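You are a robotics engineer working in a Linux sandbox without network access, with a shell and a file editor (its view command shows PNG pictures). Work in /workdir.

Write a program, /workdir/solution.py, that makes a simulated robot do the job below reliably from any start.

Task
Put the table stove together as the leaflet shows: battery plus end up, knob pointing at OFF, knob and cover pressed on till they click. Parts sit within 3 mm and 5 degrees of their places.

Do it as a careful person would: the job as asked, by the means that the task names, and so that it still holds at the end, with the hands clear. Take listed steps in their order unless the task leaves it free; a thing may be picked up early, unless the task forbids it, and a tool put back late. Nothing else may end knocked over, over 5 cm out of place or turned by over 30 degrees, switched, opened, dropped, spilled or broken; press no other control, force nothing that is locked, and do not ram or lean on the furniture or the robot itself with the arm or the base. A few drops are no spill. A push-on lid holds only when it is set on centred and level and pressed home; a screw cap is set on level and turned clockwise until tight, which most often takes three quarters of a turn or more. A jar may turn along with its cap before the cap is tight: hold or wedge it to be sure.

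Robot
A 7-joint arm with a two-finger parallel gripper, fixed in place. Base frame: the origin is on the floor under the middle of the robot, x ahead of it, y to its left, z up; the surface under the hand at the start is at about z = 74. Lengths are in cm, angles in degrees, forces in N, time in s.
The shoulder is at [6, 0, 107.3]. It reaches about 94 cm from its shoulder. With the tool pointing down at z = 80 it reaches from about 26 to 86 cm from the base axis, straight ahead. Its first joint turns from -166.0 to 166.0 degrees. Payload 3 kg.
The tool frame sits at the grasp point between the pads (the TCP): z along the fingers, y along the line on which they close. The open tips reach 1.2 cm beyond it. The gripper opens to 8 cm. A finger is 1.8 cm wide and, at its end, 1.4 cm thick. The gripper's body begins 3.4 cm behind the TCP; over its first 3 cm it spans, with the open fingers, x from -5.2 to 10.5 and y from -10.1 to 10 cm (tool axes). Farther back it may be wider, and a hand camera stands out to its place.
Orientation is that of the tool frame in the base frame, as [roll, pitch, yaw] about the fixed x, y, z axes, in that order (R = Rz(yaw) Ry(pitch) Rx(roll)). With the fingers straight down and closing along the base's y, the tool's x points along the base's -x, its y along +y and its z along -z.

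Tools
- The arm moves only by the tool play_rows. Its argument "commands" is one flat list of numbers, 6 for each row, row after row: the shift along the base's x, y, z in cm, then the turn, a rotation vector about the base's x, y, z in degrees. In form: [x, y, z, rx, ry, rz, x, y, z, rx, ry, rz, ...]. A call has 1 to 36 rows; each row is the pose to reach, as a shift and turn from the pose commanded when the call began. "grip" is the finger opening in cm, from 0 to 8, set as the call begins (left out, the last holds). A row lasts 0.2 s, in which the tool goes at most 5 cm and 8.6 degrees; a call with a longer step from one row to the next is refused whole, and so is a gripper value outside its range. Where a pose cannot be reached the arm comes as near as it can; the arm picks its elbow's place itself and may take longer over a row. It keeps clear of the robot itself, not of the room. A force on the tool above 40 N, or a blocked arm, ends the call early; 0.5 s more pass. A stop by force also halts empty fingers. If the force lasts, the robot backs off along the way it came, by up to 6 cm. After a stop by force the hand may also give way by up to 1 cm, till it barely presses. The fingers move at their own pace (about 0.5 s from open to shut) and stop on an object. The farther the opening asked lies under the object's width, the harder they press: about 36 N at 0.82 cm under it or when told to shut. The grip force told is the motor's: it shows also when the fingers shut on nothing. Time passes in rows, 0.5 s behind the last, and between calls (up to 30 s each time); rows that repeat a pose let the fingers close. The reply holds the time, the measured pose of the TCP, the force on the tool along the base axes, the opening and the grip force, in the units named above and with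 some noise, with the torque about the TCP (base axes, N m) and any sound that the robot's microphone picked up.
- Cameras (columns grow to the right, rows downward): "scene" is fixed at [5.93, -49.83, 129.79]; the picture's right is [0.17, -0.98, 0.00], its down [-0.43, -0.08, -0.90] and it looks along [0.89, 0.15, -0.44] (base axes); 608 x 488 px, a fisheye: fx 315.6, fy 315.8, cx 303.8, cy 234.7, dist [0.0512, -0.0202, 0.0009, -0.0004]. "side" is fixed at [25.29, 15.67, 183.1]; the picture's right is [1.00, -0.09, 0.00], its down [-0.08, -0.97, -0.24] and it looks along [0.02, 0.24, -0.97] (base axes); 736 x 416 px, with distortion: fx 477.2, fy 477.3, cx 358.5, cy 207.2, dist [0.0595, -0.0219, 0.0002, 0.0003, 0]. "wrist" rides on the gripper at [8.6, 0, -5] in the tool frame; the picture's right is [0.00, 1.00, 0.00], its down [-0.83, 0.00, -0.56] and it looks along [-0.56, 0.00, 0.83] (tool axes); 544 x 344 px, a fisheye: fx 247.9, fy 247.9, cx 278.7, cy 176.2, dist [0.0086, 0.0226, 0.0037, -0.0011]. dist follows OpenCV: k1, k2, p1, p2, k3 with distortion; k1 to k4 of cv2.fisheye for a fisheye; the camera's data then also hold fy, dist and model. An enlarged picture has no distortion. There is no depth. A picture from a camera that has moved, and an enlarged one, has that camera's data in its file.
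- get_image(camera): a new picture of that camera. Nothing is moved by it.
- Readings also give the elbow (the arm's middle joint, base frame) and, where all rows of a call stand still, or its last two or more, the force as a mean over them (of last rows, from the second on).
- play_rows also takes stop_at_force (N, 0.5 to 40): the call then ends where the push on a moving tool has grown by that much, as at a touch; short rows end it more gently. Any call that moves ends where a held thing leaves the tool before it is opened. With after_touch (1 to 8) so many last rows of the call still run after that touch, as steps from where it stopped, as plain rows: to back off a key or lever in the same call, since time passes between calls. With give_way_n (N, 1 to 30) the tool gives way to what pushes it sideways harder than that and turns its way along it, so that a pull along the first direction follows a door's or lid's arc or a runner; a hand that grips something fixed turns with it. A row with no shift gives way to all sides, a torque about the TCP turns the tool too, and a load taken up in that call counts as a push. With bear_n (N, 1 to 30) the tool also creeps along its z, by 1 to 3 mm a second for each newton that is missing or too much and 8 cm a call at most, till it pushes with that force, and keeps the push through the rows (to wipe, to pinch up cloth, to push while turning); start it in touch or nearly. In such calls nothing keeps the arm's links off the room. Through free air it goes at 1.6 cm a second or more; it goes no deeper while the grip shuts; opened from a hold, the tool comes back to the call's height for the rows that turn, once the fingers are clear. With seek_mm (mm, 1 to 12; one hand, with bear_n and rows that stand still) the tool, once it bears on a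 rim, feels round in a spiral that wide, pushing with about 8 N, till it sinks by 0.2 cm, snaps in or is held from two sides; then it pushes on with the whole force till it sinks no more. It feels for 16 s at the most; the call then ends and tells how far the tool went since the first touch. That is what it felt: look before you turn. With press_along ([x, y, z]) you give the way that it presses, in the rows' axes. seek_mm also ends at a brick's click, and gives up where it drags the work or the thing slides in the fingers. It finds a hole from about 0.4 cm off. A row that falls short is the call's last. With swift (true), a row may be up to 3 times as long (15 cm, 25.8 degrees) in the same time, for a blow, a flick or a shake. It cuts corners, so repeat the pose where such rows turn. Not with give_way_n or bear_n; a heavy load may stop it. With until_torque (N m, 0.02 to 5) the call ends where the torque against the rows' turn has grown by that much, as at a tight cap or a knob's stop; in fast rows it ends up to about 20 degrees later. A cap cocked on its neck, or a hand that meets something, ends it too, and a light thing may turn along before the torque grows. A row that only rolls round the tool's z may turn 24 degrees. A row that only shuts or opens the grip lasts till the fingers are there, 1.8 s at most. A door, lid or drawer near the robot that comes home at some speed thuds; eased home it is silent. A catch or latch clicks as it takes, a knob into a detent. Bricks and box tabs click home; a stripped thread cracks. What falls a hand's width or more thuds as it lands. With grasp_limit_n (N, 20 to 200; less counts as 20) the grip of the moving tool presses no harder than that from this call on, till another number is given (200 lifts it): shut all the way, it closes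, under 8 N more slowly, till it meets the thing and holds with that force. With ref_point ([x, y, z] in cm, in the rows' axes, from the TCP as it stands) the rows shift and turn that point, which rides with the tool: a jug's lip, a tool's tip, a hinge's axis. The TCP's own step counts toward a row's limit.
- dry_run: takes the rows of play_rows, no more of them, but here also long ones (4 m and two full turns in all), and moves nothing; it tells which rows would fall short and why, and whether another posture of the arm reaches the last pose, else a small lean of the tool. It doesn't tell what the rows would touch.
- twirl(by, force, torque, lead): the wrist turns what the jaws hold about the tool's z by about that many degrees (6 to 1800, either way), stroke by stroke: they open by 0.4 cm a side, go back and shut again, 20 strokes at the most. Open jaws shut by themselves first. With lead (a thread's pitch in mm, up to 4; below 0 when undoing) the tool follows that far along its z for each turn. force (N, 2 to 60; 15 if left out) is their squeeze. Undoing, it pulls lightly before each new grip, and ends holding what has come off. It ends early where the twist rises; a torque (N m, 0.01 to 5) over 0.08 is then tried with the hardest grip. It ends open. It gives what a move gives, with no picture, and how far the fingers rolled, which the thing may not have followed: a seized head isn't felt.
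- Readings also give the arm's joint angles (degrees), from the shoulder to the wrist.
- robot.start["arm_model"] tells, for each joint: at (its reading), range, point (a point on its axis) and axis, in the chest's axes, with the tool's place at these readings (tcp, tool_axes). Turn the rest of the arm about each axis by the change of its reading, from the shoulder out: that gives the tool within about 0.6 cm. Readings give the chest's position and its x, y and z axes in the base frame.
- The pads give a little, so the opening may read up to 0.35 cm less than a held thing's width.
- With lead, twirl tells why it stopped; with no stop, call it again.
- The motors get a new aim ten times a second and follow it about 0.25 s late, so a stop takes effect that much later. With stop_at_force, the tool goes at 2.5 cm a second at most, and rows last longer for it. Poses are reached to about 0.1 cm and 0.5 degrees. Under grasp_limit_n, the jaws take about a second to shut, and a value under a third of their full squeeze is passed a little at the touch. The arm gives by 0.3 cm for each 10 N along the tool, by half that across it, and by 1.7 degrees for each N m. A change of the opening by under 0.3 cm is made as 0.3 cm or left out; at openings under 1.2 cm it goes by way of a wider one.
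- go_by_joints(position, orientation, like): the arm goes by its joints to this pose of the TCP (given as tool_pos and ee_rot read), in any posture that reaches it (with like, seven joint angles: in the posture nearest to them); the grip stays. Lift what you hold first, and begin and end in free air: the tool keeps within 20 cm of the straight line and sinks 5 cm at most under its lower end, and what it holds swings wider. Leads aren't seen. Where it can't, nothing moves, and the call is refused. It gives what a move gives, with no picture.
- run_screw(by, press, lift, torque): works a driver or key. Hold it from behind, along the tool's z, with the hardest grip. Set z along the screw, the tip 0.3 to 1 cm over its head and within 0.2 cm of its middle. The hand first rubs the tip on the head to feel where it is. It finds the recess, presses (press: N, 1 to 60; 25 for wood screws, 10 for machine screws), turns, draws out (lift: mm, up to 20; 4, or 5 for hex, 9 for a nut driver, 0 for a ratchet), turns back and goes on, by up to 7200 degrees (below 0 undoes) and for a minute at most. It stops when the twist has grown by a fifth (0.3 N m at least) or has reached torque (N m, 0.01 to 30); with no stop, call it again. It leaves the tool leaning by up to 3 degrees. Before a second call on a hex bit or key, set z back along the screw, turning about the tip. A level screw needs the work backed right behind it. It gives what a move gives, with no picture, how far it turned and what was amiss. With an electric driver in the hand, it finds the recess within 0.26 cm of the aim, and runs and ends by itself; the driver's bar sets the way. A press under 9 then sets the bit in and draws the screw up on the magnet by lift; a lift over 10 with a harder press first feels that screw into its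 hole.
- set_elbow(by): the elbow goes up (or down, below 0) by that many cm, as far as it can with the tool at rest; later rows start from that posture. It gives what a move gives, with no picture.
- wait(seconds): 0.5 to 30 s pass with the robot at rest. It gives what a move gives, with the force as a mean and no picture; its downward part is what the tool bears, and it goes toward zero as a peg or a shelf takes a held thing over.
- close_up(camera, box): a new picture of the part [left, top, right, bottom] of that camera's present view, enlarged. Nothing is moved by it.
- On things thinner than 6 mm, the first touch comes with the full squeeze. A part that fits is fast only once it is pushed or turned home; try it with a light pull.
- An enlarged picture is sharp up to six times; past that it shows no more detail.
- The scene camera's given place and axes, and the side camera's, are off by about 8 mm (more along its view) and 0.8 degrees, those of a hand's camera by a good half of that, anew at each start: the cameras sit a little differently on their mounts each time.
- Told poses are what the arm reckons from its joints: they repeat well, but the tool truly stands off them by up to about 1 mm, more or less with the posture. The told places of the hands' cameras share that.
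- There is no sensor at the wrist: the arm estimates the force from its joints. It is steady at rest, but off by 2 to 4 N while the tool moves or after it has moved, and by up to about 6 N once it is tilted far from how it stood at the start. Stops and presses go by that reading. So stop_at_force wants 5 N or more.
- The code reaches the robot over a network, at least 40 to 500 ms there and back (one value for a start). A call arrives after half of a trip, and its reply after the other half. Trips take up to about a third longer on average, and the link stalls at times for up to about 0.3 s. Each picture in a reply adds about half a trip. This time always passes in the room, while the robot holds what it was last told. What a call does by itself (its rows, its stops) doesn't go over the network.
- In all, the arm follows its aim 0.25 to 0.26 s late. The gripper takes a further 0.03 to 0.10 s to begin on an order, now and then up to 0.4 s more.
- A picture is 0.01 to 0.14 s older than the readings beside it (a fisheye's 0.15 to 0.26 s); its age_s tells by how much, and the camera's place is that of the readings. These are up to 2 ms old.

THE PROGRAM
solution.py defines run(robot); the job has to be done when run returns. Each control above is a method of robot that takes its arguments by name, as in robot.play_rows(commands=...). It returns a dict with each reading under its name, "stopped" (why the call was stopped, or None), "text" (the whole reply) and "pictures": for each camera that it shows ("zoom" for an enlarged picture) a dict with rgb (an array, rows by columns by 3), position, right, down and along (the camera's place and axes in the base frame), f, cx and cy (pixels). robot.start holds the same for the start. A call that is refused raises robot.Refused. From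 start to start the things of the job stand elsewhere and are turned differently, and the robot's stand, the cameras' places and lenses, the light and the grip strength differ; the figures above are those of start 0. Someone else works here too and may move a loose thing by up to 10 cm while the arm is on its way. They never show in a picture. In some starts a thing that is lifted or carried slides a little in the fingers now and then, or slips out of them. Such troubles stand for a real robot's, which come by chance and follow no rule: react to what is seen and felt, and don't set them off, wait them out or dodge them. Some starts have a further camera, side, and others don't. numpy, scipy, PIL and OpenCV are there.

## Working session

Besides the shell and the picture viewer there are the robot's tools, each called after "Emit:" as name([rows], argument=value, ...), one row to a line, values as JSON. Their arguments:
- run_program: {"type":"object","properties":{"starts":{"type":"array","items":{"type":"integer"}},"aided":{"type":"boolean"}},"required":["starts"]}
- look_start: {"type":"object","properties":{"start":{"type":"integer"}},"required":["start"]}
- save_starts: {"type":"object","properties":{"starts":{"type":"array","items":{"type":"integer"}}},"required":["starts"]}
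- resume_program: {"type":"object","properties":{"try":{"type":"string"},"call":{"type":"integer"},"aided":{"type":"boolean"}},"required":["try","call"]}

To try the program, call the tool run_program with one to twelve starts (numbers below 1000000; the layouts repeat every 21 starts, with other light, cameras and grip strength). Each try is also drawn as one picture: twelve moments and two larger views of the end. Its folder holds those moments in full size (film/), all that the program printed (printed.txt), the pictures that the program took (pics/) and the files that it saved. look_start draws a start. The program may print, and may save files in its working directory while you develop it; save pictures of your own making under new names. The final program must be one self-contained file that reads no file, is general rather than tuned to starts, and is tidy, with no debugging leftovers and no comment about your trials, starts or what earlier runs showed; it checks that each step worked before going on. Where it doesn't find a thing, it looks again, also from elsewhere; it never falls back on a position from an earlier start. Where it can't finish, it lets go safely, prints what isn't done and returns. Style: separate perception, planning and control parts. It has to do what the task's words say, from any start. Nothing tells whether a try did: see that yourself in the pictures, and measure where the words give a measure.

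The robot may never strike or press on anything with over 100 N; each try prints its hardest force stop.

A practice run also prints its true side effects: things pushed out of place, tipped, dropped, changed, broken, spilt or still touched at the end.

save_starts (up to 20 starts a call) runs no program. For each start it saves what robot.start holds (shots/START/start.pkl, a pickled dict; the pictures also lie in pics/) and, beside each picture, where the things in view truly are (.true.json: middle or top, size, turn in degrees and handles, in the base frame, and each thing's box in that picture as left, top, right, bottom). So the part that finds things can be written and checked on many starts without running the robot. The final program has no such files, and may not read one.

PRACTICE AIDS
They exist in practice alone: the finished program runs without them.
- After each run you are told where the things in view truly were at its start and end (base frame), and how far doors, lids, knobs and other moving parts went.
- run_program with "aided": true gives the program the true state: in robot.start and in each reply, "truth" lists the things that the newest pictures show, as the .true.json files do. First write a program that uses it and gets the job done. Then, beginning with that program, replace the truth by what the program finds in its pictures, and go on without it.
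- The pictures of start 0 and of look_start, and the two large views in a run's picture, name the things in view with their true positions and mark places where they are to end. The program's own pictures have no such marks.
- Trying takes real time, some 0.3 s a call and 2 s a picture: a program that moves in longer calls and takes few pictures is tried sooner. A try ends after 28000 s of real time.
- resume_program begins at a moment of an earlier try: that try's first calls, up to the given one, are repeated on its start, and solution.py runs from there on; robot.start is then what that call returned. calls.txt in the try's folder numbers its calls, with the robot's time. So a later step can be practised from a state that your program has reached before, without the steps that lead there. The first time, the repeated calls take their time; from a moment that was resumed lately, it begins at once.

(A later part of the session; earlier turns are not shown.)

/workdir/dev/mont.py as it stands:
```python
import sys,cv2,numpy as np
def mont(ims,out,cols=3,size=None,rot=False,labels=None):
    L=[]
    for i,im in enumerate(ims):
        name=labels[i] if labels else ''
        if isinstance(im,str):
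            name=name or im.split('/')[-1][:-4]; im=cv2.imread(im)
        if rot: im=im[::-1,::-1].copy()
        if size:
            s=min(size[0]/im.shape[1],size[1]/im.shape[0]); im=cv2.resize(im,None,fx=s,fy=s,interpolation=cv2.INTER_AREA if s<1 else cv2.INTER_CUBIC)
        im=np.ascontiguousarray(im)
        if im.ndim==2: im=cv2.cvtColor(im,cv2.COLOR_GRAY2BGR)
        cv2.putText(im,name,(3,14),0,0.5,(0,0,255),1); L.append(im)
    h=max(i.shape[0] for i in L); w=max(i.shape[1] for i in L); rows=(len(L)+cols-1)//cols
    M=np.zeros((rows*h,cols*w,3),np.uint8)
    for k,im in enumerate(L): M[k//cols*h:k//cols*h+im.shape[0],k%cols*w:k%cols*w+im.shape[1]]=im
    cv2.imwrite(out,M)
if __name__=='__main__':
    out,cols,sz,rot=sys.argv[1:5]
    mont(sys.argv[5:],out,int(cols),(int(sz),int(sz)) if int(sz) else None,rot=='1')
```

Emit:
run_program(starts=[0,1,2,3,5,19], aided=true)

```text
start 0: the program ran to its end; ended at 802 s after 376 calls; force stops 0; side effects: burner head on the floor; picture: runs/021_start0/film.png
truly, at the start (base frame, cm): table stove middle [31.5, 39.6, 77.5], turned -52.0 degrees; igniter middle [40.1, 20.7, 76.2], turned 52.0 degrees; flame probe middle [63.6, 33.1, 76.4], turned -123.0 degrees; burner head middle [5.0, 50.9, 76.3], turned 6.0 degrees; flame ring middle [4.3, 68.2, 74.7], turned 175.0 degrees; centre cap middle [51.3, 7.6, 75.2], turned -39.0 degrees; drip pan middle [18.7, 63.3, 75.0], turned -43.0 degrees; support fin middle [54.7, 29.9, 78.7], turned 45.0 degrees; support fin middle [58.3, 26.3, 78.7], turned 45.0 degrees; support fin middle [61.8, 22.8, 78.7], turned 45.0 degrees; support fin middle [65.4, 19.3, 78.7], turned 45.0 degrees; battery middle [15.5, 83.0, 77.1], turned -170.0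 degrees; battery cover middle [45.3, 18.4, 75.4], turned 140.0 degrees; stove knob middle [40.2, 13.5, 75.4], turned -111.0 degrees; parts stand middle [58.2, 22.7, 75.2], turned -45.0 degrees; leaflet middle [63.8, 57.0, 87.3], turned -49.0 degrees
truly, at the end (base frame, cm): table stove middle [31.5, 39.6, 77.5], turned -52.0 degrees; igniter middle [29.9, 45.0, 81.6], turned 14.0 degrees; flame probe middle [32.0, 42.2, 81.8], turned -177.0 degrees; burner head middle [-119.2, 118.4, 2.2], turned -155.0 degrees; flame ring middle [4.3, 68.2, 74.7], turned 175.0 degrees; centre cap middle [51.3, 7.6, 75.2], turned -39.0 degrees; drip pan middle [18.7, 63.3, 75.0], turned -43.0 degrees; support fin middle [54.7, 29.9, 78.7], turned 45.0 degrees; support fin middle [58.3, 26.3, 78.7], turned 45.0 degrees; support fin middle [61.8, 22.8, 78.7], turned 45.0 degrees; support fin middle [65.4, 19.3, 78.7], turned 45.0 degrees; battery middle [15.5, 83.0, 77.1], turned -170.0 degrees; battery cover middle [45.3, 18.4, 75.4], turned 140.0 degrees; stove knob middle [40.2, 13.5, 75.4], turned -111.0 degrees; parts stand middle [58.2, 22.7, 75.2], turned -45.0 degrees
Trying again: the flame probe slipped out of the fingers.
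Trying again: the burner head slipped out of the fingers.
Not finished: the burner head is nowhere to be seen. Not fitted: burner head, drip pan, flame ring, centre cap, support fin, support fin, support fin, support fin, battery, battery cover, knob.
real 998s cpu 286s

start 1: the program ran to its end; ended at 713 s after 488 calls; force stops 0; side effects: none; picture: runs/021_start1/film.png
truly, at the start (base frame, cm): table stove middle [48.5, 54.1, 77.5], turned -46.0 degrees; igniter middle [70.2, 49.9, 76.2], turned 173.0 degrees; flame probe middle [73.6, 17.7, 76.4], turned 160.0 degrees; burner head middle [40.2, 37.6, 76.3], turned 137.0 degrees; flame ring middle [16.0, 85.2, 74.7], turned -103.0 degrees; centre cap middle [51.1, 28.5, 75.2], turned 14.0 degrees; drip pan middle [25.4, 73.8, 75.0], turned -126.0 degrees; support fin middle [68.3, 41.5, 78.7], turned 44.0 degrees; support fin middle [71.8, 37.9, 78.7], turned 44.0 degrees; support fin middle [75.2, 34.3, 78.7], turned 44.0 degrees; support fin middle [78.7, 30.7, 78.7], turned 44.0 degrees; battery middle [8.1, 65.5, 77.1], turned -64.0 degrees; battery cover middle [64.7, 13.3, 75.4], turned 84.0 degrees; stove knob middle [54.1, 23.3, 75.4], turned -61.0 degrees
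truly, at the end (base frame, cm): table stove middle [50.2, 62.2, 77.5], turned -50.0 degrees; igniter middle [48.4, 67.5, 81.6], turned -131.0 degrees; flame probe middle [50.7, 64.8, 81.8], turned -71.0 degrees; burner head middle [47.0, 64.1, 81.7], turned 102.0 degrees; flame ring middle [16.0, 85.2, 74.7], turned -103.0 degrees; centre cap middle [51.1, 28.5, 75.2], turned 14.0 degrees; drip pan middle [56.6, 32.0, 77.3], turned -170.0 degrees; support fin middle [68.3, 41.5, 78.7], turned 44.0 degrees; support fin middle [71.8, 37.9, 78.7], turned 44.0 degrees; support fin middle [75.2, 34.3, 78.7], turned 44.0 degrees; support fin middle [78.7, 30.7, 78.7], turned 44.0 degrees; battery middle [8.1, 65.5, 77.1], turned -64.0 degrees; battery cover middle [64.7, 13.3, 75.4], turned 84.0 degrees; stove knob middle [54.1, 23.2, 75.4], turned -61.0 degrees; parts stand middle [71.5, 34.2, 75.2], turned -46.0 degrees
Trying again: the stove is not where it was.
Trying again: the stove is not where it was.
Trying again: the stove is not where it was.
Trying again: the stove is not where it was.
Trying again: the stove is not where it was.
Trying again: the stove is not where it was.
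Trying again: the stove is not where it was.
Trying again: the stove is not where it was.
Trying again: the stove is not where it was.
Trying again: the stove is not where it was.
Trying again: the stove is not where it was.
Trying again: the stove is not where it was.
Trying again: the stove is not where it was.
Trying again: the stove is not where it was.
Trying again: the stove is not where it was.
Not finished: the drip pan could not be fitted. Not fitted: drip pan, flame ring, centre cap, support fin, support fin, support fin, support fin, battery, battery cover, knob.
real 1074s cpu 99s

start 2: the program ran to its end; ended at 752 s after 484 calls; force stops 0; side effects: none; picture: runs/021_start2/film.png
truly, at the start (base frame, cm): table stove middle [38.0, 38.0, 77.5], turned -45.0 degrees; igniter middle [48.2, 12.6, 76.2], turned -118.0 degrees; flame probe middle [55.0, 44.0, 76.4], turned -125.0 degrees; burner head middle [14.8, 47.8, 76.3], turned 19.0 degrees; flame ring middle [3.9, 54.4, 74.7], turned 163.0 degrees; centre cap middle [73.7, 13.4, 75.2], turned 55.0 degrees; drip pan middle [24.7, 59.2, 75.0], turned -45.0 degrees; support fin middle [57.4, 26.9, 78.7], turned 44.0 degrees; support fin middle [60.9, 23.3, 78.7], turned 44.0 degrees; support fin middle [64.3, 19.8, 78.7], turned 44.0 degrees; support fin middle [67.8, 16.2, 78.7], turned 44.0 degrees; battery middle [22.0, 73.9, 77.1], turned -98.0 degrees; battery cover middle [54.7, 8.7, 75.4], turned -141.0 degrees; stove knob middle [43.5, 16.1, 75.4], turned -2.0 degrees
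truly, at the end (base frame, cm): table stove middle [38.0, 38.0, 77.5], turned -45.0 degrees; igniter middle [35.8, 43.2, 81.6], turned -117.0 degrees; flame probe middle [38.1, 40.6, 81.8], turned -79.0 degrees; burner head middle [34.7, 39.7, 81.7], turned -26.0 degrees; flame ring middle [3.9, 54.4, 74.7], turned 163.0 degrees; centre cap middle [73.7, 13.4, 75.2], turned 55.0 degrees; drip pan middle [33.5, 42.0, 83.0], turned -91.0 degrees; support fin middle [57.4, 26.9, 78.7], turned 44.0 degrees; support fin middle [60.9, 23.3, 78.7], turned 44.0 degrees; support fin middle [64.3, 19.8, 78.7], turned 44.0 degrees; support fin middle [67.8, 16.2, 78.7], turned 44.0 degrees; battery middle [22.0, 73.9, 77.1], turned -98.0 degrees; battery cover middle [54.7, 8.7, 75.4], turned -141.0 degrees; stove knob middle [43.5, 16.1, 75.4], turned -2.0 degrees; leaflet middle [64.7, 56.5, 87.3], turned -53.0 degrees
Trying again: the stove is not where it was.
Trying again: the stove is not where it was.
Trying again: the stove is not where it was.
Trying again: the stove is not where it was.
Trying again: the stove is not where it was.
Trying again: the stove is not where it was.
Trying again: the stove is not where it was.
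Trying again: the stove is not where it was.
Trying again: the stove is not where it was.
Trying again: the stove is not where it was.
Trying again: the stove is not where it was.
Trying again: the stove is not where it was.
Trying again: the stove is not where it was.
Trying again: the stove is not where it was.
Not finished: the drip pan could not be fitted. Not fitted: drip pan, flame ring, centre cap, support fin, support fin, support fin, support fin, battery, battery cover, knob.
real 1107s cpu 118s

start 3: the program ran to its end; ended at 725 s after 444 calls; force stops 0; side effects: none; picture: runs/021_start3/film.png
truly, at the start (base frame, cm): table stove middle [37.8, 38.4, 77.5], turned -52.0 degrees; igniter middle [62.4, 14.3, 77.2], turned -31.0 degrees; flame probe middle [50.3, 6.2, 76.4], turned -41.0 degrees; burner head middle [15.9, 46.0, 76.3], turned -41.0 degrees; flame ring middle [9.3, 51.2, 74.7], turned 116.0 degrees; centre cap middle [68.7, 32.4, 75.2], turned -122.0 degrees; drip pan middle [17.7, 65.0, 75.0], turned 152.0 degrees; support fin middle [57.2, 28.1, 78.7], turned 45.0 degrees; support fin middle [60.7, 24.6, 78.7], turned 45.0 degrees; support fin middle [64.3, 21.1, 78.7], turned 45.0 degrees; support fin middle [67.8, 17.5, 78.7], turned 45.0 degrees; battery middle [1.6, 69.5, 77.1], turned -173.0 degrees; battery cover middle [55.3, 4.2, 75.4], turned 131.0 degrees; stove knob middle [51.5, 13.0, 75.4], turned 119.0 degrees; parts stand middle [60.6, 20.9, 75.2], turned -45.0 degrees
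truly, at the end (base frame, cm): table stove middle [37.8, 38.4, 77.5], turned -52.0 degrees; igniter middle [36.2, 43.8, 81.6], turned -8.0 degrees; flame probe middle [38.5, 40.9, 81.8], turned -63.0 degrees; burner head middle [34.6, 40.4, 81.7], turned -112.0 degrees; flame ring middle [9.3, 51.2, 74.7], turned 116.0 degrees; centre cap middle [68.7, 32.4, 75.2], turned -122.0 degrees; drip pan middle [33.4, 43.5, 83.0], turned 113.0 degrees; support fin middle [57.2, 28.1, 78.7], turned 45.0 degrees; support fin middle [60.7, 24.6, 78.7], turned 45.0 degrees; support fin middle [64.3, 21.1, 78.7], turned 45.0 degrees; support fin middle [67.8, 17.5, 78.7], turned 45.0 degrees; battery middle [1.6, 69.5, 77.1], turned -173.0 degrees; battery cover middle [55.3, 4.2, 75.4], turned 131.0 degrees; stove knob middle [51.5, 13.0, 75.4], turned 119.0 degrees; leaflet middle [57.6, 57.8, 87.3], turned -46.0 degrees
Trying again: the stove is not where it was.
Trying again: the stove is not where it was.
Trying again: the stove is not where it was.
Trying again: the stove is not where it was.
Trying again: the stove is not where it was.
Trying again: the stove is not where it was.
Trying again: the stove is not where it was.
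Trying again: the stove is not where it was.
Trying again: the stove is not where it was.
Trying again: the stove is not where it was.
Trying again: the stove is not where it was.
Trying again: the stove is not where it was.
Trying again: the stove is not where it was.
Trying again: the stove is not where it was.
Not finished: the drip pan could not be fitted. Not fitted: drip pan, flame ring, centre cap, support fin, support fin, support fin, support fin, battery, battery cover, knob.
real 1050s cpu 103s

start 5: the program ran to its end; ended at 720 s after 468 calls; force stops 0; side effects: none; picture: runs/021_start5/film.png
truly, at the start (base frame, cm): table stove middle [46.9, 48.0, 77.5], turned -47.0 degrees; igniter middle [43.2, 29.2, 76.2], turned 3.0 degrees; flame probe middle [85.1, 29.9, 76.4], turned -88.0 degrees; burner head middle [20.1, 52.7, 76.3], turned -59.0 degrees; flame ring middle [8.0, 67.2, 74.7], turned -97.0 degrees; centre cap middle [65.3, 24.0, 76.2], turned -2.0 degrees; drip pan middle [29.1, 71.2, 75.0], turned 18.0 degrees; support fin middle [63.9, 36.5, 78.7], turned 52.0 degrees; support fin middle [67.8, 33.4, 78.7], turned 52.0 degrees; support fin middle [71.7, 30.3, 78.7], turned 52.0 degrees; support fin middle [75.6, 27.2, 78.7], turned 52.0 degrees; battery middle [31.3, 40.1, 77.1], turned -163.0 degrees; battery cover middle [67.2, 8.2, 75.4], turned -31.0 degrees; stove knob middle [51.6, 21.7, 75.4], turned 34.0 degrees
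truly, at the end (base frame, cm): table stove middle [46.9, 48.0, 77.5], turned -47.0 degrees; igniter middle [44.8, 53.2, 81.6], turned 31.0 degrees; flame probe middle [47.2, 50.6, 81.8], turned 0.0 degrees; burner head middle [43.6, 49.7, 81.7], turned -120.0 degrees; flame ring middle [8.0, 67.2, 74.7], turned -97.0 degrees; centre cap middle [65.3, 24.0, 76.2], turned -2.0 degrees; drip pan middle [28.3, 64.8, 75.0], turned -17.0 degrees; support fin middle [63.9, 36.5, 78.7], turned 52.0 degrees; support fin middle [67.8, 33.4, 78.7], turned 52.0 degrees; support fin middle [71.7, 30.3, 78.7], turned 52.0 degrees; support fin middle [75.6, 27.2, 78.7], turned 52.0 degrees; battery middle [31.3, 40.1, 77.1], turned -163.0 degrees; battery cover middle [67.2, 8.2, 75.4], turned -31.0 degrees; stove knob middle [51.6, 21.7, 75.4], turned 34.0 degrees
Trying again: the stove is not where it was.
Trying again: the stove is not where it was.
Trying again: the stove is not where it was.
Trying again: the stove is not where it was.
Trying again: the stove is not where it was.
Trying again: the stove is not where it was.
Trying again: the stove is not where it was.
Trying again: the stove is not where it was.
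Trying again: the stove is not where it was.
Trying again: the stove is not where it was.
Trying again: the stove is not where it was.
Trying again: the stove is not where it was.
Trying again: the stove is not where it was.
Trying again: the arm did not get through (stopped in row 19: the force on the tool changed by as much as was asked; the commanded pose now lies on the row's line, as far along as the tool got).
Not finished: the drip pan could not be fitted. Not fitted: drip pan, flame ring, centre cap, support fin, support fin, support fin, support fin, battery, battery cover, knob.
real 1085s cpu 102s

start 19: the program ran to its end; ended at 829 s after 462 calls; force stops 0; side effects: none; picture: runs/021_start19/film.png
truly, at the start (base frame, cm): table stove middle [43.7, 43.9, 77.5], turned -32.0 degrees; igniter middle [77.3, 38.0, 76.2], turned 92.0 degrees; flame probe middle [83.4, 18.2, 76.4], turned 11.0 degrees; burner head middle [8.9, 75.7, 76.3], turned -121.0 degrees; flame ring middle [10.7, 61.1, 74.7], turned 127.0 degrees; centre cap middle [73.5, 39.5, 75.2], turned -138.0 degrees; drip pan middle [27.7, 68.5, 75.0], turned -33.0 degrees; support fin middle [65.2, 34.8, 78.7], turned 45.0 degrees; support fin middle [68.7, 31.3, 78.7], turned 45.0 degrees; support fin middle [72.3, 27.7, 78.7], turned 45.0 degrees; support fin middle [75.8, 24.2, 78.7], turned 45.0 degrees; battery middle [25.3, 86.6, 77.1], turned -77.0 degrees; battery cover middle [63.9, 15.1, 75.4], turned 64.0 degrees; stove knob middle [53.4, 22.6, 75.4], turned -144.0 degrees
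truly, at the end (base frame, cm): table stove middle [43.7, 43.9, 77.5], turned -32.0 degrees; igniter middle [40.3, 48.5, 81.6], turned -46.0 degrees; flame probe middle [43.3, 46.6, 81.8], turned -82.0 degrees; burner head middle [40.1, 44.7, 81.7], turned -169.0 degrees; flame ring middle [10.7, 61.1, 74.7], turned 127.0 degrees; centre cap middle [73.5, 39.5, 75.2], turned -138.0 degrees; drip pan middle [30.8, 58.1, 78.2], turned -68.0 degrees; support fin middle [65.2, 34.8, 78.7], turned 45.0 degrees; support fin middle [68.7, 31.3, 78.7], turned 45.0 degrees; support fin middle [72.3, 27.7, 78.7], turned 45.0 degrees; support fin middle [75.8, 24.2, 78.7], turned 45.0 degrees; battery middle [25.3, 86.6, 77.1], turned -77.0 degrees; battery cover middle [63.9, 15.1, 75.4], turned 64.0 degrees; stove knob middle [53.4, 22.6, 75.4], turned -144.0 degrees
Trying again: the stove is not where it was.
Trying again: the stove is not where it was.
Trying again: the stove is not where it was.
Trying again: the stove is not where it was.
Trying again: the stove is not where it was.
Trying again: the stove is not where it was.
Trying again: the stove is not where it was.
Trying again: the stove is not where it was.
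Trying again: the stove is not where it was.
Trying again: the stove is not where it was.
Trying again: the stove is not where it was.
Trying again: the stove is not where it was.
Trying again: the stove is not where it was.
Trying again: the stove is not where it was.
Not finished: the drip pan could not be fitted. Not fitted: drip pan, flame ring, centre cap, support fin, support fin, support fin, support fin, battery, battery cover, knob.
real 1215s cpu 106s
```

```bash
cd /workdir/runs; sed -n 8,78p 021_start0/trace.txt | cut -c1-230; grep -h -m3 -B3 "Trying again: the stove" 021_start{1,2}/trace.txt | grep -v "^ >" | cut -c1-200
```

```text
 > 41 t=30 n=9  [ -3.28  34.72 111.97] F [-0.3  0.4  0.4] w 8.0 0.0 
  L 45 survey stove 0.85 [ 0.01  0.   -0.03] [-0. -0. -0.] err [ 0.05  0.02 -0.03] yaw -52.0 tilt 0 0.1
  T survey 31.6s
  G igniter cost 0.0 w 1.2 open 3.0 roll -89 pitch -0 (0.7s)
 > 46 t=66 n=22  [40.25 20.57 85.01] F [-1.  -0.3  0. ] w 8.0 0.0 
 > 47 t=68 n=3  [40.21 20.6  85.02] F [-1.  -0.4  0. ] w 8.0 0.1 
 > 48 t=70 n=4 {'grip': 3.0} [40.21 20.6  85.02] F [-2.   0.3  0.6] w 2.96 0.2 
  L 52 look_at igniter 0.58 [-0.06  0.05  0.  ] [-0. -0. -0.] err [-0.   -0.04  0.05] yaw 52.0 tilt 0 0.0
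 > 53 t=76 n=20 {'stop_at_force': 8} [40.12 20.69 76.96] F [-0.3 -0.5  0.5] w 2.96 0.1 
  L 55 look_at igniter 0.70 [-0.03  0.02 -0.  ] [0. 0. 0.] err [-0.03 -0.03  0.05] yaw 52.0 tilt 0 0.0
 > 56 t=79 n=4 {'grip': 0} [40.12 20.7  76.96] F [-0.3 -0.6  0.5] w 1.12 36.0 
 > 57 t=82 n=9  [40.07 20.68 79.93] F [-0.8 -1.2 -0.4] w 1.12 35.8 
  L 59 look_in_hand igniter 0.66 [-0.01  0.01  0.  ] [-0.2  0.3 -0. ] err [-0.05 -0.    0.02] yaw 52.0 tilt 0 0.4
 > 60 t=87 n=17  [29.96 44.99 87.41] F [-0.3 -0.4  0.2] w 1.12 35.9 
  L 63 fit_stove stove 0.81 [ 0.07  0.09 -0.05] [ 0.   0.1 -0. ] err [-0.04 -0.04  0.03] yaw -52.0 tilt 0 0.0
  L 65 look_in_hand igniter 0.73 [-0.   -0.01  0.01] [ 0.1  0.1 -0. ] err [ 0.07  0.02 -0.01] yaw 14.0 tilt 0 0.1
 > 66 t=92 n=11 {'stop_at_force': 8} [29.82 44.93 84.21] F [-0.5 -1.   0.2] w 1.12 35.7 
  L 69 fit_stove stove 0.65 [0.   0.   0.01] [-0.  0.  0.] err [-0.05 -0.05  0.02] yaw -52.0 tilt 0 0.0
  L 71 look_in_hand igniter 0.72 [-0.01  0.    0.01] [-0.   0.1 -0. ] err [ 0.03 -0.01 -0.01] yaw 14.0 tilt 0 0.2
 > 72 t=97 n=5 {'stop_at_force': 8} [29.82 44.94 84.21] F [-0.6 -1.   0.3] w 1.12 36.2 
 > 73 t=101 n=19 {'stop_at_force': 7} [29.85 44.95 82.34] F [-0.2 -0.8  0.1] w 1.12 35.9 {'stopped': 'row 19: FORCE; LINE'}
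 > 74 t=102 n=2  [29.85 44.95 82.34] F [-0.1 -0.9 -0.2] w 1.12 36.4 
 > 75 t=104 n=4 {'grip': 2.12} [29.85 44.95 82.34] F [-1.2 -0.6 -0.6] w 2.08 0.2 
 > 76 t=106 n=11  [29.84 44.85 90.35] F [-0.5 -1.5  0.1] w 2.08 0.0 
  L 79 fit_stove stove 0.87 [ 0.01 -0.03  0.03] [ 0. -0.  0.] err [-0.02 -0.06 -0.01] yaw -52.0 tilt 0 0.0
  L 79 look_on_seat igniter 0.83 [ 0.01 -0.02 -0.  ] [-0.1 -0.3  0. ] err [-0.01 -0.08  0.04] yaw 14.0 tilt 0 0.3
  G flame probe cost 0.8 w 1.2 open 3.0 roll -15 pitch -20 (2.5s)
 > 80 t=114 n=17  [63.79 32.96 87.39] F [-0.6  0.6  0.3] w 2.08 0.1 
 > 81 t=116 n=4 {'grip': 3.0} [63.79 32.96 87.38] F [-0.5  0.6  0.3] w 3.0 0.1 
  L 85 look_at flame probe 0.87 [0.08 0.12 0.03] [ 0. -0.  0.] err [ 0.07 -0.09 -0.  ] yaw -123.0 tilt 0 0.0
 > 86 t=124 n=22 {'stop_at_force': 8} [63.71 33.04 77.2 ] F [0.5 0.4 0.7] w 3.0 0.1 
 > 87 t=124 n=2 {'stop_at_force': 8} [63.7  33.04 77.21] F [0.6 0.5 0.7] w 3.0 0.1 
  L 89 look_at flame probe 0.82 [-0.02  0.01 -0.01] [ 0. -0.  0.] err [ 0.08 -0.06  0.  ] yaw -123.0 tilt 0 0.0
 > 90 t=127 n=4 {'grip': 0} [63.7  33.04 77.2 ] F [0.5 0.3 0.7] w 1.12 36.0 
 > 91 t=130 n=9  [63.69 32.98 80.18] F [0.  0.6 0.1] w 1.12 36.1 
  L 97 look_in_hand flame probe 0.74 [-0.01 -0.   -0.01] [ 0.1 -0.1  0. ] err [-0.03 -0.03 -0.01] yaw -123.0 tilt 0 0.2
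 > 98 t=135 n=20  [63.08 33.88 89.11] F [0.4 0.7 1. ] w 0.0 27.9 {'stopped': 'row 4: the held thing left the tool; the commanded pose is now the measured one'}
Trying again: the flame probe slipped out of the fingers.
 > 99 t=137 n=7  [63.02 33.89 93.13] F [ 1.  -0.2  0.4] w 0.0 28.2 
 > 100 t=138 n=5  [63.02 33.89 93.13] F [ 1.  -0.2  0.3] w 0.0 27.7 
 > 101 t=140 n=4 {'grip': 8} [63.02 33.89 93.12] F [ 1.  -0.3  0.3] w 8.0 0.1 
 > 102 t=142 n=7  [58.87 31.19 95.43] F [0.  0.8 0.1] w 8.0 0.1 
 > 105 t=148 n=22  [66.46 30.17 95.42] F [-1.1 -0.8  0.7] w 8.0 0.1 
  F 107 flame probe 1s 0.60 [63.8 33.2 76.4] 0; 0.57 [63.8 33.2 76.5] 0; 0.18 [63.7 33.1 74.6] 90; 0.15 [64.4 33.5 74.6] 90; {'name': 'flame probe', 'centre': [63.8, 33.3, 76.4], 'size': [1.2, 1.2, 4.8], 'yaw': -124.0, 'tilt': 0, 
 > 108 t=156 n=22  [63.98 33.2  86.22] F [0.7 0.1 0.2] w 8.0 0.0 
 > 111 t=162 n=21  [63.81 33.41 86.21] F [-1.5 -1.2  0. ] w 8.0 0.0 
  F 113 flame probe 1s 0.87 [63.8 33.2 76.4] 0; 0.79 [63.8 33.2 76.4] 0; 0.78 [63.8 33.2 76.4] 0; 0.78 [63.8 33.2 76.4] 0; {'name': 'flame probe', 'centre': [63.8, 33.3, 76.4], 'size': [1.2, 1.2, 4.8], 'yaw': -124.0, 'tilt': 0, 'f
  G flame probe cost 0.8 w 1.2 open 3.0 roll -16 pitch -20 (2.7s)
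 > 114 t=171 n=19  [63.83 33.19 85.85] F [0.4 0.4 0.6] w 8.0 0.1 
 > 115 t=173 n=4 {'grip': 3.0} [63.83 33.2  85.86] F [0.4 0.4 0.6] w 3.04 0.0 
  L 119 look_at flame probe 0.84 [ 0.02 -0.04  0.01] [ 0. -0.  0.] err [ 0.02 -0.13  0.03] yaw -124.0 tilt 0 0.0
 > 120 t=180 n=21 {'stop_at_force': 8} [63.8  33.21 77.2 ] F [-0.1  0.5  0.3] w 3.04 0.1 
  L 122 look_at flame probe 0.83 [-0.02  0.05 -0.  ] [ 0. -0.  0.] err [-0.   -0.08  0.03] yaw -124.0 tilt 0 0.0
 > 123 t=183 n=4 {'grip': 0} [63.8  33.21 77.2 ] F [-0.1  0.5  0.3] w 1.12 35.5 
 > 124 t=185 n=9  [63.85 33.17 80.22] F [ 1.2 -0.8  0.9] w 1.12 35.5 
  L 126 look_in_hand flame probe 0.74 [-0.02 -0.01  0.01] [ 0.1 -0.1  0. ] err [ 0.06 -0.02  0.04] yaw -124.0 tilt 0 0.2
 > 127 t=191 n=20  [31.96 42.15 89.04] F [0.4 0.1 0.5] w 1.12 35.8 
  L 130 fit_stove stove 0.85 [ 0.01 -0.   -0.02] [ 0.  -0.1 -0. ] err [-0.02 -0.06  0.02] yaw -52.0 tilt 0 0.1
  L 132 look_in_hand flame probe 0.76 [-0.03 -0.01  0.09] [0.1 0.1 0. ] err [-0.02 -0.06 -0.04] yaw -177.0 tilt 0 0.3
 > 133 t=197 n=13 {'stop_at_force': 8} [31.98 42.11 84.52] F [ 0.6 -0.5  0.4] w 1.12 35.7 
  L 136 fit_stove stove 0.77 [0.04 0.02 0.01] [ 0. -0.  0.] err [-0.06 -0.04  0.02] yaw -52.0 tilt 0 0.1
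  L 138 look_in_hand flame probe 0.68 [ 0.    0.   -0.01] [-0. -0. -0.] err [ 0.   -0.09  0.05] yaw -177.0 tilt 0 0.3
 > 139 t=201 n=5 {'stop_at_force': 8} [31.99 42.22 84.53] F [0.3 0.1 0.2] w 1.12 36.1 
 > 140 t=206 n=20 {'stop_at_force': 7} [31.96 42.21 82.67] F [ 0.7 -0.6  2.1] w 1.12 35.9 {'stopped': 'row 20: FORCE; LINE'}
 > 141 t=207 n=2  [31.96 42.21 82.67] F [ 0.9 -0.2  0.7] w 1.12 36.5 
 > 142 t=209 n=4 {'grip': 2.12} [31.96 42.21 82.66] F [ 0.8 -0.2  0.7] w 2.08 0.1 
 > 143 t=211 n=11  [31.97 42.1  90.68] F [-0.1  0.1  1.7] w 2.08 0.1 
  L 146 fit_stove stove 0.84 [-0.05 -0.03  0.  ] [-0.  0. -0.] err [-0.02 -0.07  0.  ] yaw -52.0 tilt 0 0.1
  L 146 look_on_seat flame probe 0.88 [ 0.01  0.   -0.01] [ 0.1 -0.2  0. ] err [-0.01 -0.05  0.01] yaw -177.0 tilt 0 0.3
  G burner head cost 0.0 w 5.4 open 7.2 roll -14 pitch 0 (0.8s)
 > 147 t=219 n=22  [11.77 48.82 88.42] F [-0.4 -0.1 -1.1] w 2.08 0.0 
  L 51 look_in_hand igniter 0.55 [-0.03  0.03  0.02] [-0.5  0.  -0.2] err [0.02 0.06 0.03] yaw 173.0 tilt 1 0.6
  L 55 fit_stove stove -0.01 [-0.05 -0.02 -0.01] [ 0.  -0.  -0.1] err [-1.57 -8.13  0.03] yaw -50.0 tilt 0 0.0
Trying again: the stove is not where it was.
--
  L 188 look_in_hand drip pan 0.76 [0.02 0.01 0.02] [-0.2  0.   0. ] err [-0.01 -0.04 -0.  ] yaw -175.0 tilt 0 0.2
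  L 192 fit_stove stove 0.19 [ 0.02 -0.01  0.  ] [-0.  -0.  -0.1] err [ 0.03 -0.06  0.02] yaw -50.0 tilt 0 0.1
Trying again: the stove is not where it was.
--
  L 209 look_in_hand drip pan 0.78 [ 0. -0. -0.] [ 0. -0.  0.] err [-0.01 -0.01  0.07] yaw -175.0 tilt 0 0.2
  L 213 fit_stove stove 0.19 [-0.01 -0.01  0.01] [ 0.  -0.  -0.1] err [ 0.05 -0.05  0.02] yaw -50.0 tilt 0 0.0
Trying again: the stove is not where it was.
--
  L 183 look_in_hand drip pan 0.74 [0.01 0.02 0.01] [-0.2  0.1  0. ] err [-0.07 -0.04 -0.06] yaw -90.0 tilt 0 0.1
  L 187 fit_stove stove 0.22 [0.01 0.01 0.03] [-0.  0. -0.] err [-0.03  0.01 -0.06] yaw -45.0 tilt 0 0.0
Trying again: the stove is not where it was.
--
  L 206 look_in_hand drip pan 0.74 [0.01 0.   0.  ] [ 0.  0. -0.] err [-0.07  0.01 -0.03] yaw -90.0 tilt 0 0.4
  L 210 fit_stove stove 0.21 [0.02 0.01 0.04] [ 0. -0.  0.] err [-0.04  0.02 -0.05] yaw -45.0 tilt 0 0.1
Trying again: the stove is not where it was.
--
  L 227 look_in_hand drip pan 0.75 [-0. -0.  0.] [ 0. -0.  0.] err [-0.14  0.04  0.01] yaw -90.0 tilt 0 0.1
  L 231 fit_stove stove 0.20 [-0.01 -0.04  0.04] [ 0. -0. -0.] err [-0.    0.   -0.06] yaw -45.0 tilt 0 0.0
Trying again: the stove is not where it was.
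```

```bash
cd /workdir/runs; sed -n 79,100p 021_start0/trace.txt | cut -c1-200; grep -h "left the tool" -B1 01[3-9]*/trace.txt 02*/trace.txt | grep "^ >" | cut -c1-120; python ../dev/mont.py ../tmp/a.png 4 400 0 021_start2/ov/187_*.jpg 021_start1/ov/192_*.jpg
```

```text
 > 148 t=221 n=10  [ 5.08 50.95 87.72] F [-0.8 -0.4 -0.7] w 2.08 0.0 
 > 149 t=223 n=4 {'grip': 7.2} [ 5.08 50.94 87.73] F [-0.9 -0.4 -0.7] w 7.16 0.1 
  L 153 look_at burner head 0.85 [ 0.04  0.09 -0.01] [ 0. -0.  0.] err [0.01 0.   0.02] yaw 6.0 tilt 0 0.0
 > 154 t=230 n=22 {'stop_at_force': 8} [ 5.04 50.95 77.17] F [-1.4 -0.6  0.8] w 7.16 0.2 
 > 155 t=232 n=3 {'stop_at_force': 8} [ 5.01 50.94 77.07] F [-0.7 -0.6  1.3] w 7.16 0.1 
  L 157 look_at burner head 0.86 [-0.01  0.02 -0.  ] [ 0. -0.  0.] err [-0.01  0.    0.03] yaw 6.0 tilt 0 0.0
 > 158 t=234 n=4 {'grip': 0} [ 5.01 50.94 77.07] F [-0.5 -0.7  1.3] w 5.28 36.0 
 > 159 t=237 n=9  [ 4.99 50.85 80.15] F [-1.1 -0.8 -1.4] w 5.28 35.9 
  L 161 look_in_hand burner head 0.80 [ 0.   -0.01  0.01] [ 0.2 -0.1  0. ] err [-0.   -0.09 -0.  ] yaw 6.0 tilt 0 0.2
 > 162 t=240 n=20  [ 7.87 49.81 89.25] F [ 0.1 -0.9 -1.1] w 0.0 21.4 {'stopped': 'row 5: the held thing left the tool; the commanded pose is now the measured one'}
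Trying again: the burner head slipped out of the fingers.
 > 163 t=242 n=7  [ 7.88 49.8  93.26] F [-0.7 -0.7  0.4] w 0.0 21.2 {'heard': 'thud, thud, thud'}
 > 164 t=243 n=5  [ 7.88 49.8  93.26] F [-0.7 -0.7  0.4] w 0.0 21.9 
 > 165 t=245 n=4 {'grip': 8} [ 7.88 49.8  93.26] F [-0.8 -0.7  0.4] w 7.96 0.1 
 > 166 t=248 n=8  [ 9.59 46.74 95.8 ] F [-1.1 -0.5 -0.9] w 7.96 0.1 
 > 169 t=253 n=19  [ 4.82 51.09 95.79] F [-0.3 -0.4  0.4] w 7.96 0.1 
  F 177 burner head 15s 0.27 [10.6 39.7 76.7] 90; 0.25 [ 1.1 49.2 76.7] 90; 0.22 [ 0.9 49.4 76.7] 91; 0.22 [-0.1 50.4 76.7] 90; {'name': 'burner head', 'centre': [-119.2, 118.4, 2.2], 'size': [5.4, 5.
 > 178 t=278 n=19  [10.48 39.14 87.22] F [-0.5 -0.7  0. ] w 7.96 0.1 
 > 181 t=283 n=18  [10.57 39.45 87.27] F [-1.3 -0.7 -1. ] w 7.96 0.0 
  F 183 burner head 6s 0.10 [10.5 37.8 78.5] 104; 0.07 [12.  39.5 76.5] 56; 0.06 [13.6 40.1 77.9] 97; 0.05 [11.9 39.7 76.2] 51; {'name': 'burner head', 'centre': [-119.2, 118.4, 2.2], 'size': [5.4, 5.
 > 184 t=294 n=18  [ 0.94 48.7  87.25] F [-0.8 -1.2 -0.2] w 7.96 0.1 
 > 187 t=300 n=18  [ 0.97 49.01 87.26] F [ 0.4 -1.6 -1.1] w 7.96 0.1 
 > 82 t=123 n=9  [63.7  32.96 80.11] F [-0.5 -0.1 -0.6] w 0.0 28.3 {'stopped': 'stopped in row 9: the held thing left th
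 > 107 t=167 n=15  [ 7.77 49.73 85.87] F [-1.8 -1.1  0.8] w 0.0 25.6 {'stopped': 'row 4: the held thing left the tool; t
 > 201 t=312 n=9  [55.91 31.08 84.22] F [-1.4 -0.3  0.3] w 0.0 28.3 {'stopped': 'row 9: the held thing left the tool; th
 > 368 t=576 n=16  [43.52 22.57 84.5 ] F [ 1.  -0.6  1. ] w 0.0 27.5 {'stopped': 'row 7: the held thing left the tool; t
 > 98 t=135 n=20  [63.08 33.88 89.11] F [0.4 0.7 1. ] w 0.0 27.9 {'stopped': 'row 4: the held thing left the tool; the c
 > 162 t=240 n=20  [ 7.87 49.81 89.25] F [ 0.1 -0.9 -1.1] w 0.0 21.4 {'stopped': 'row 5: the held thing left the tool; t
```

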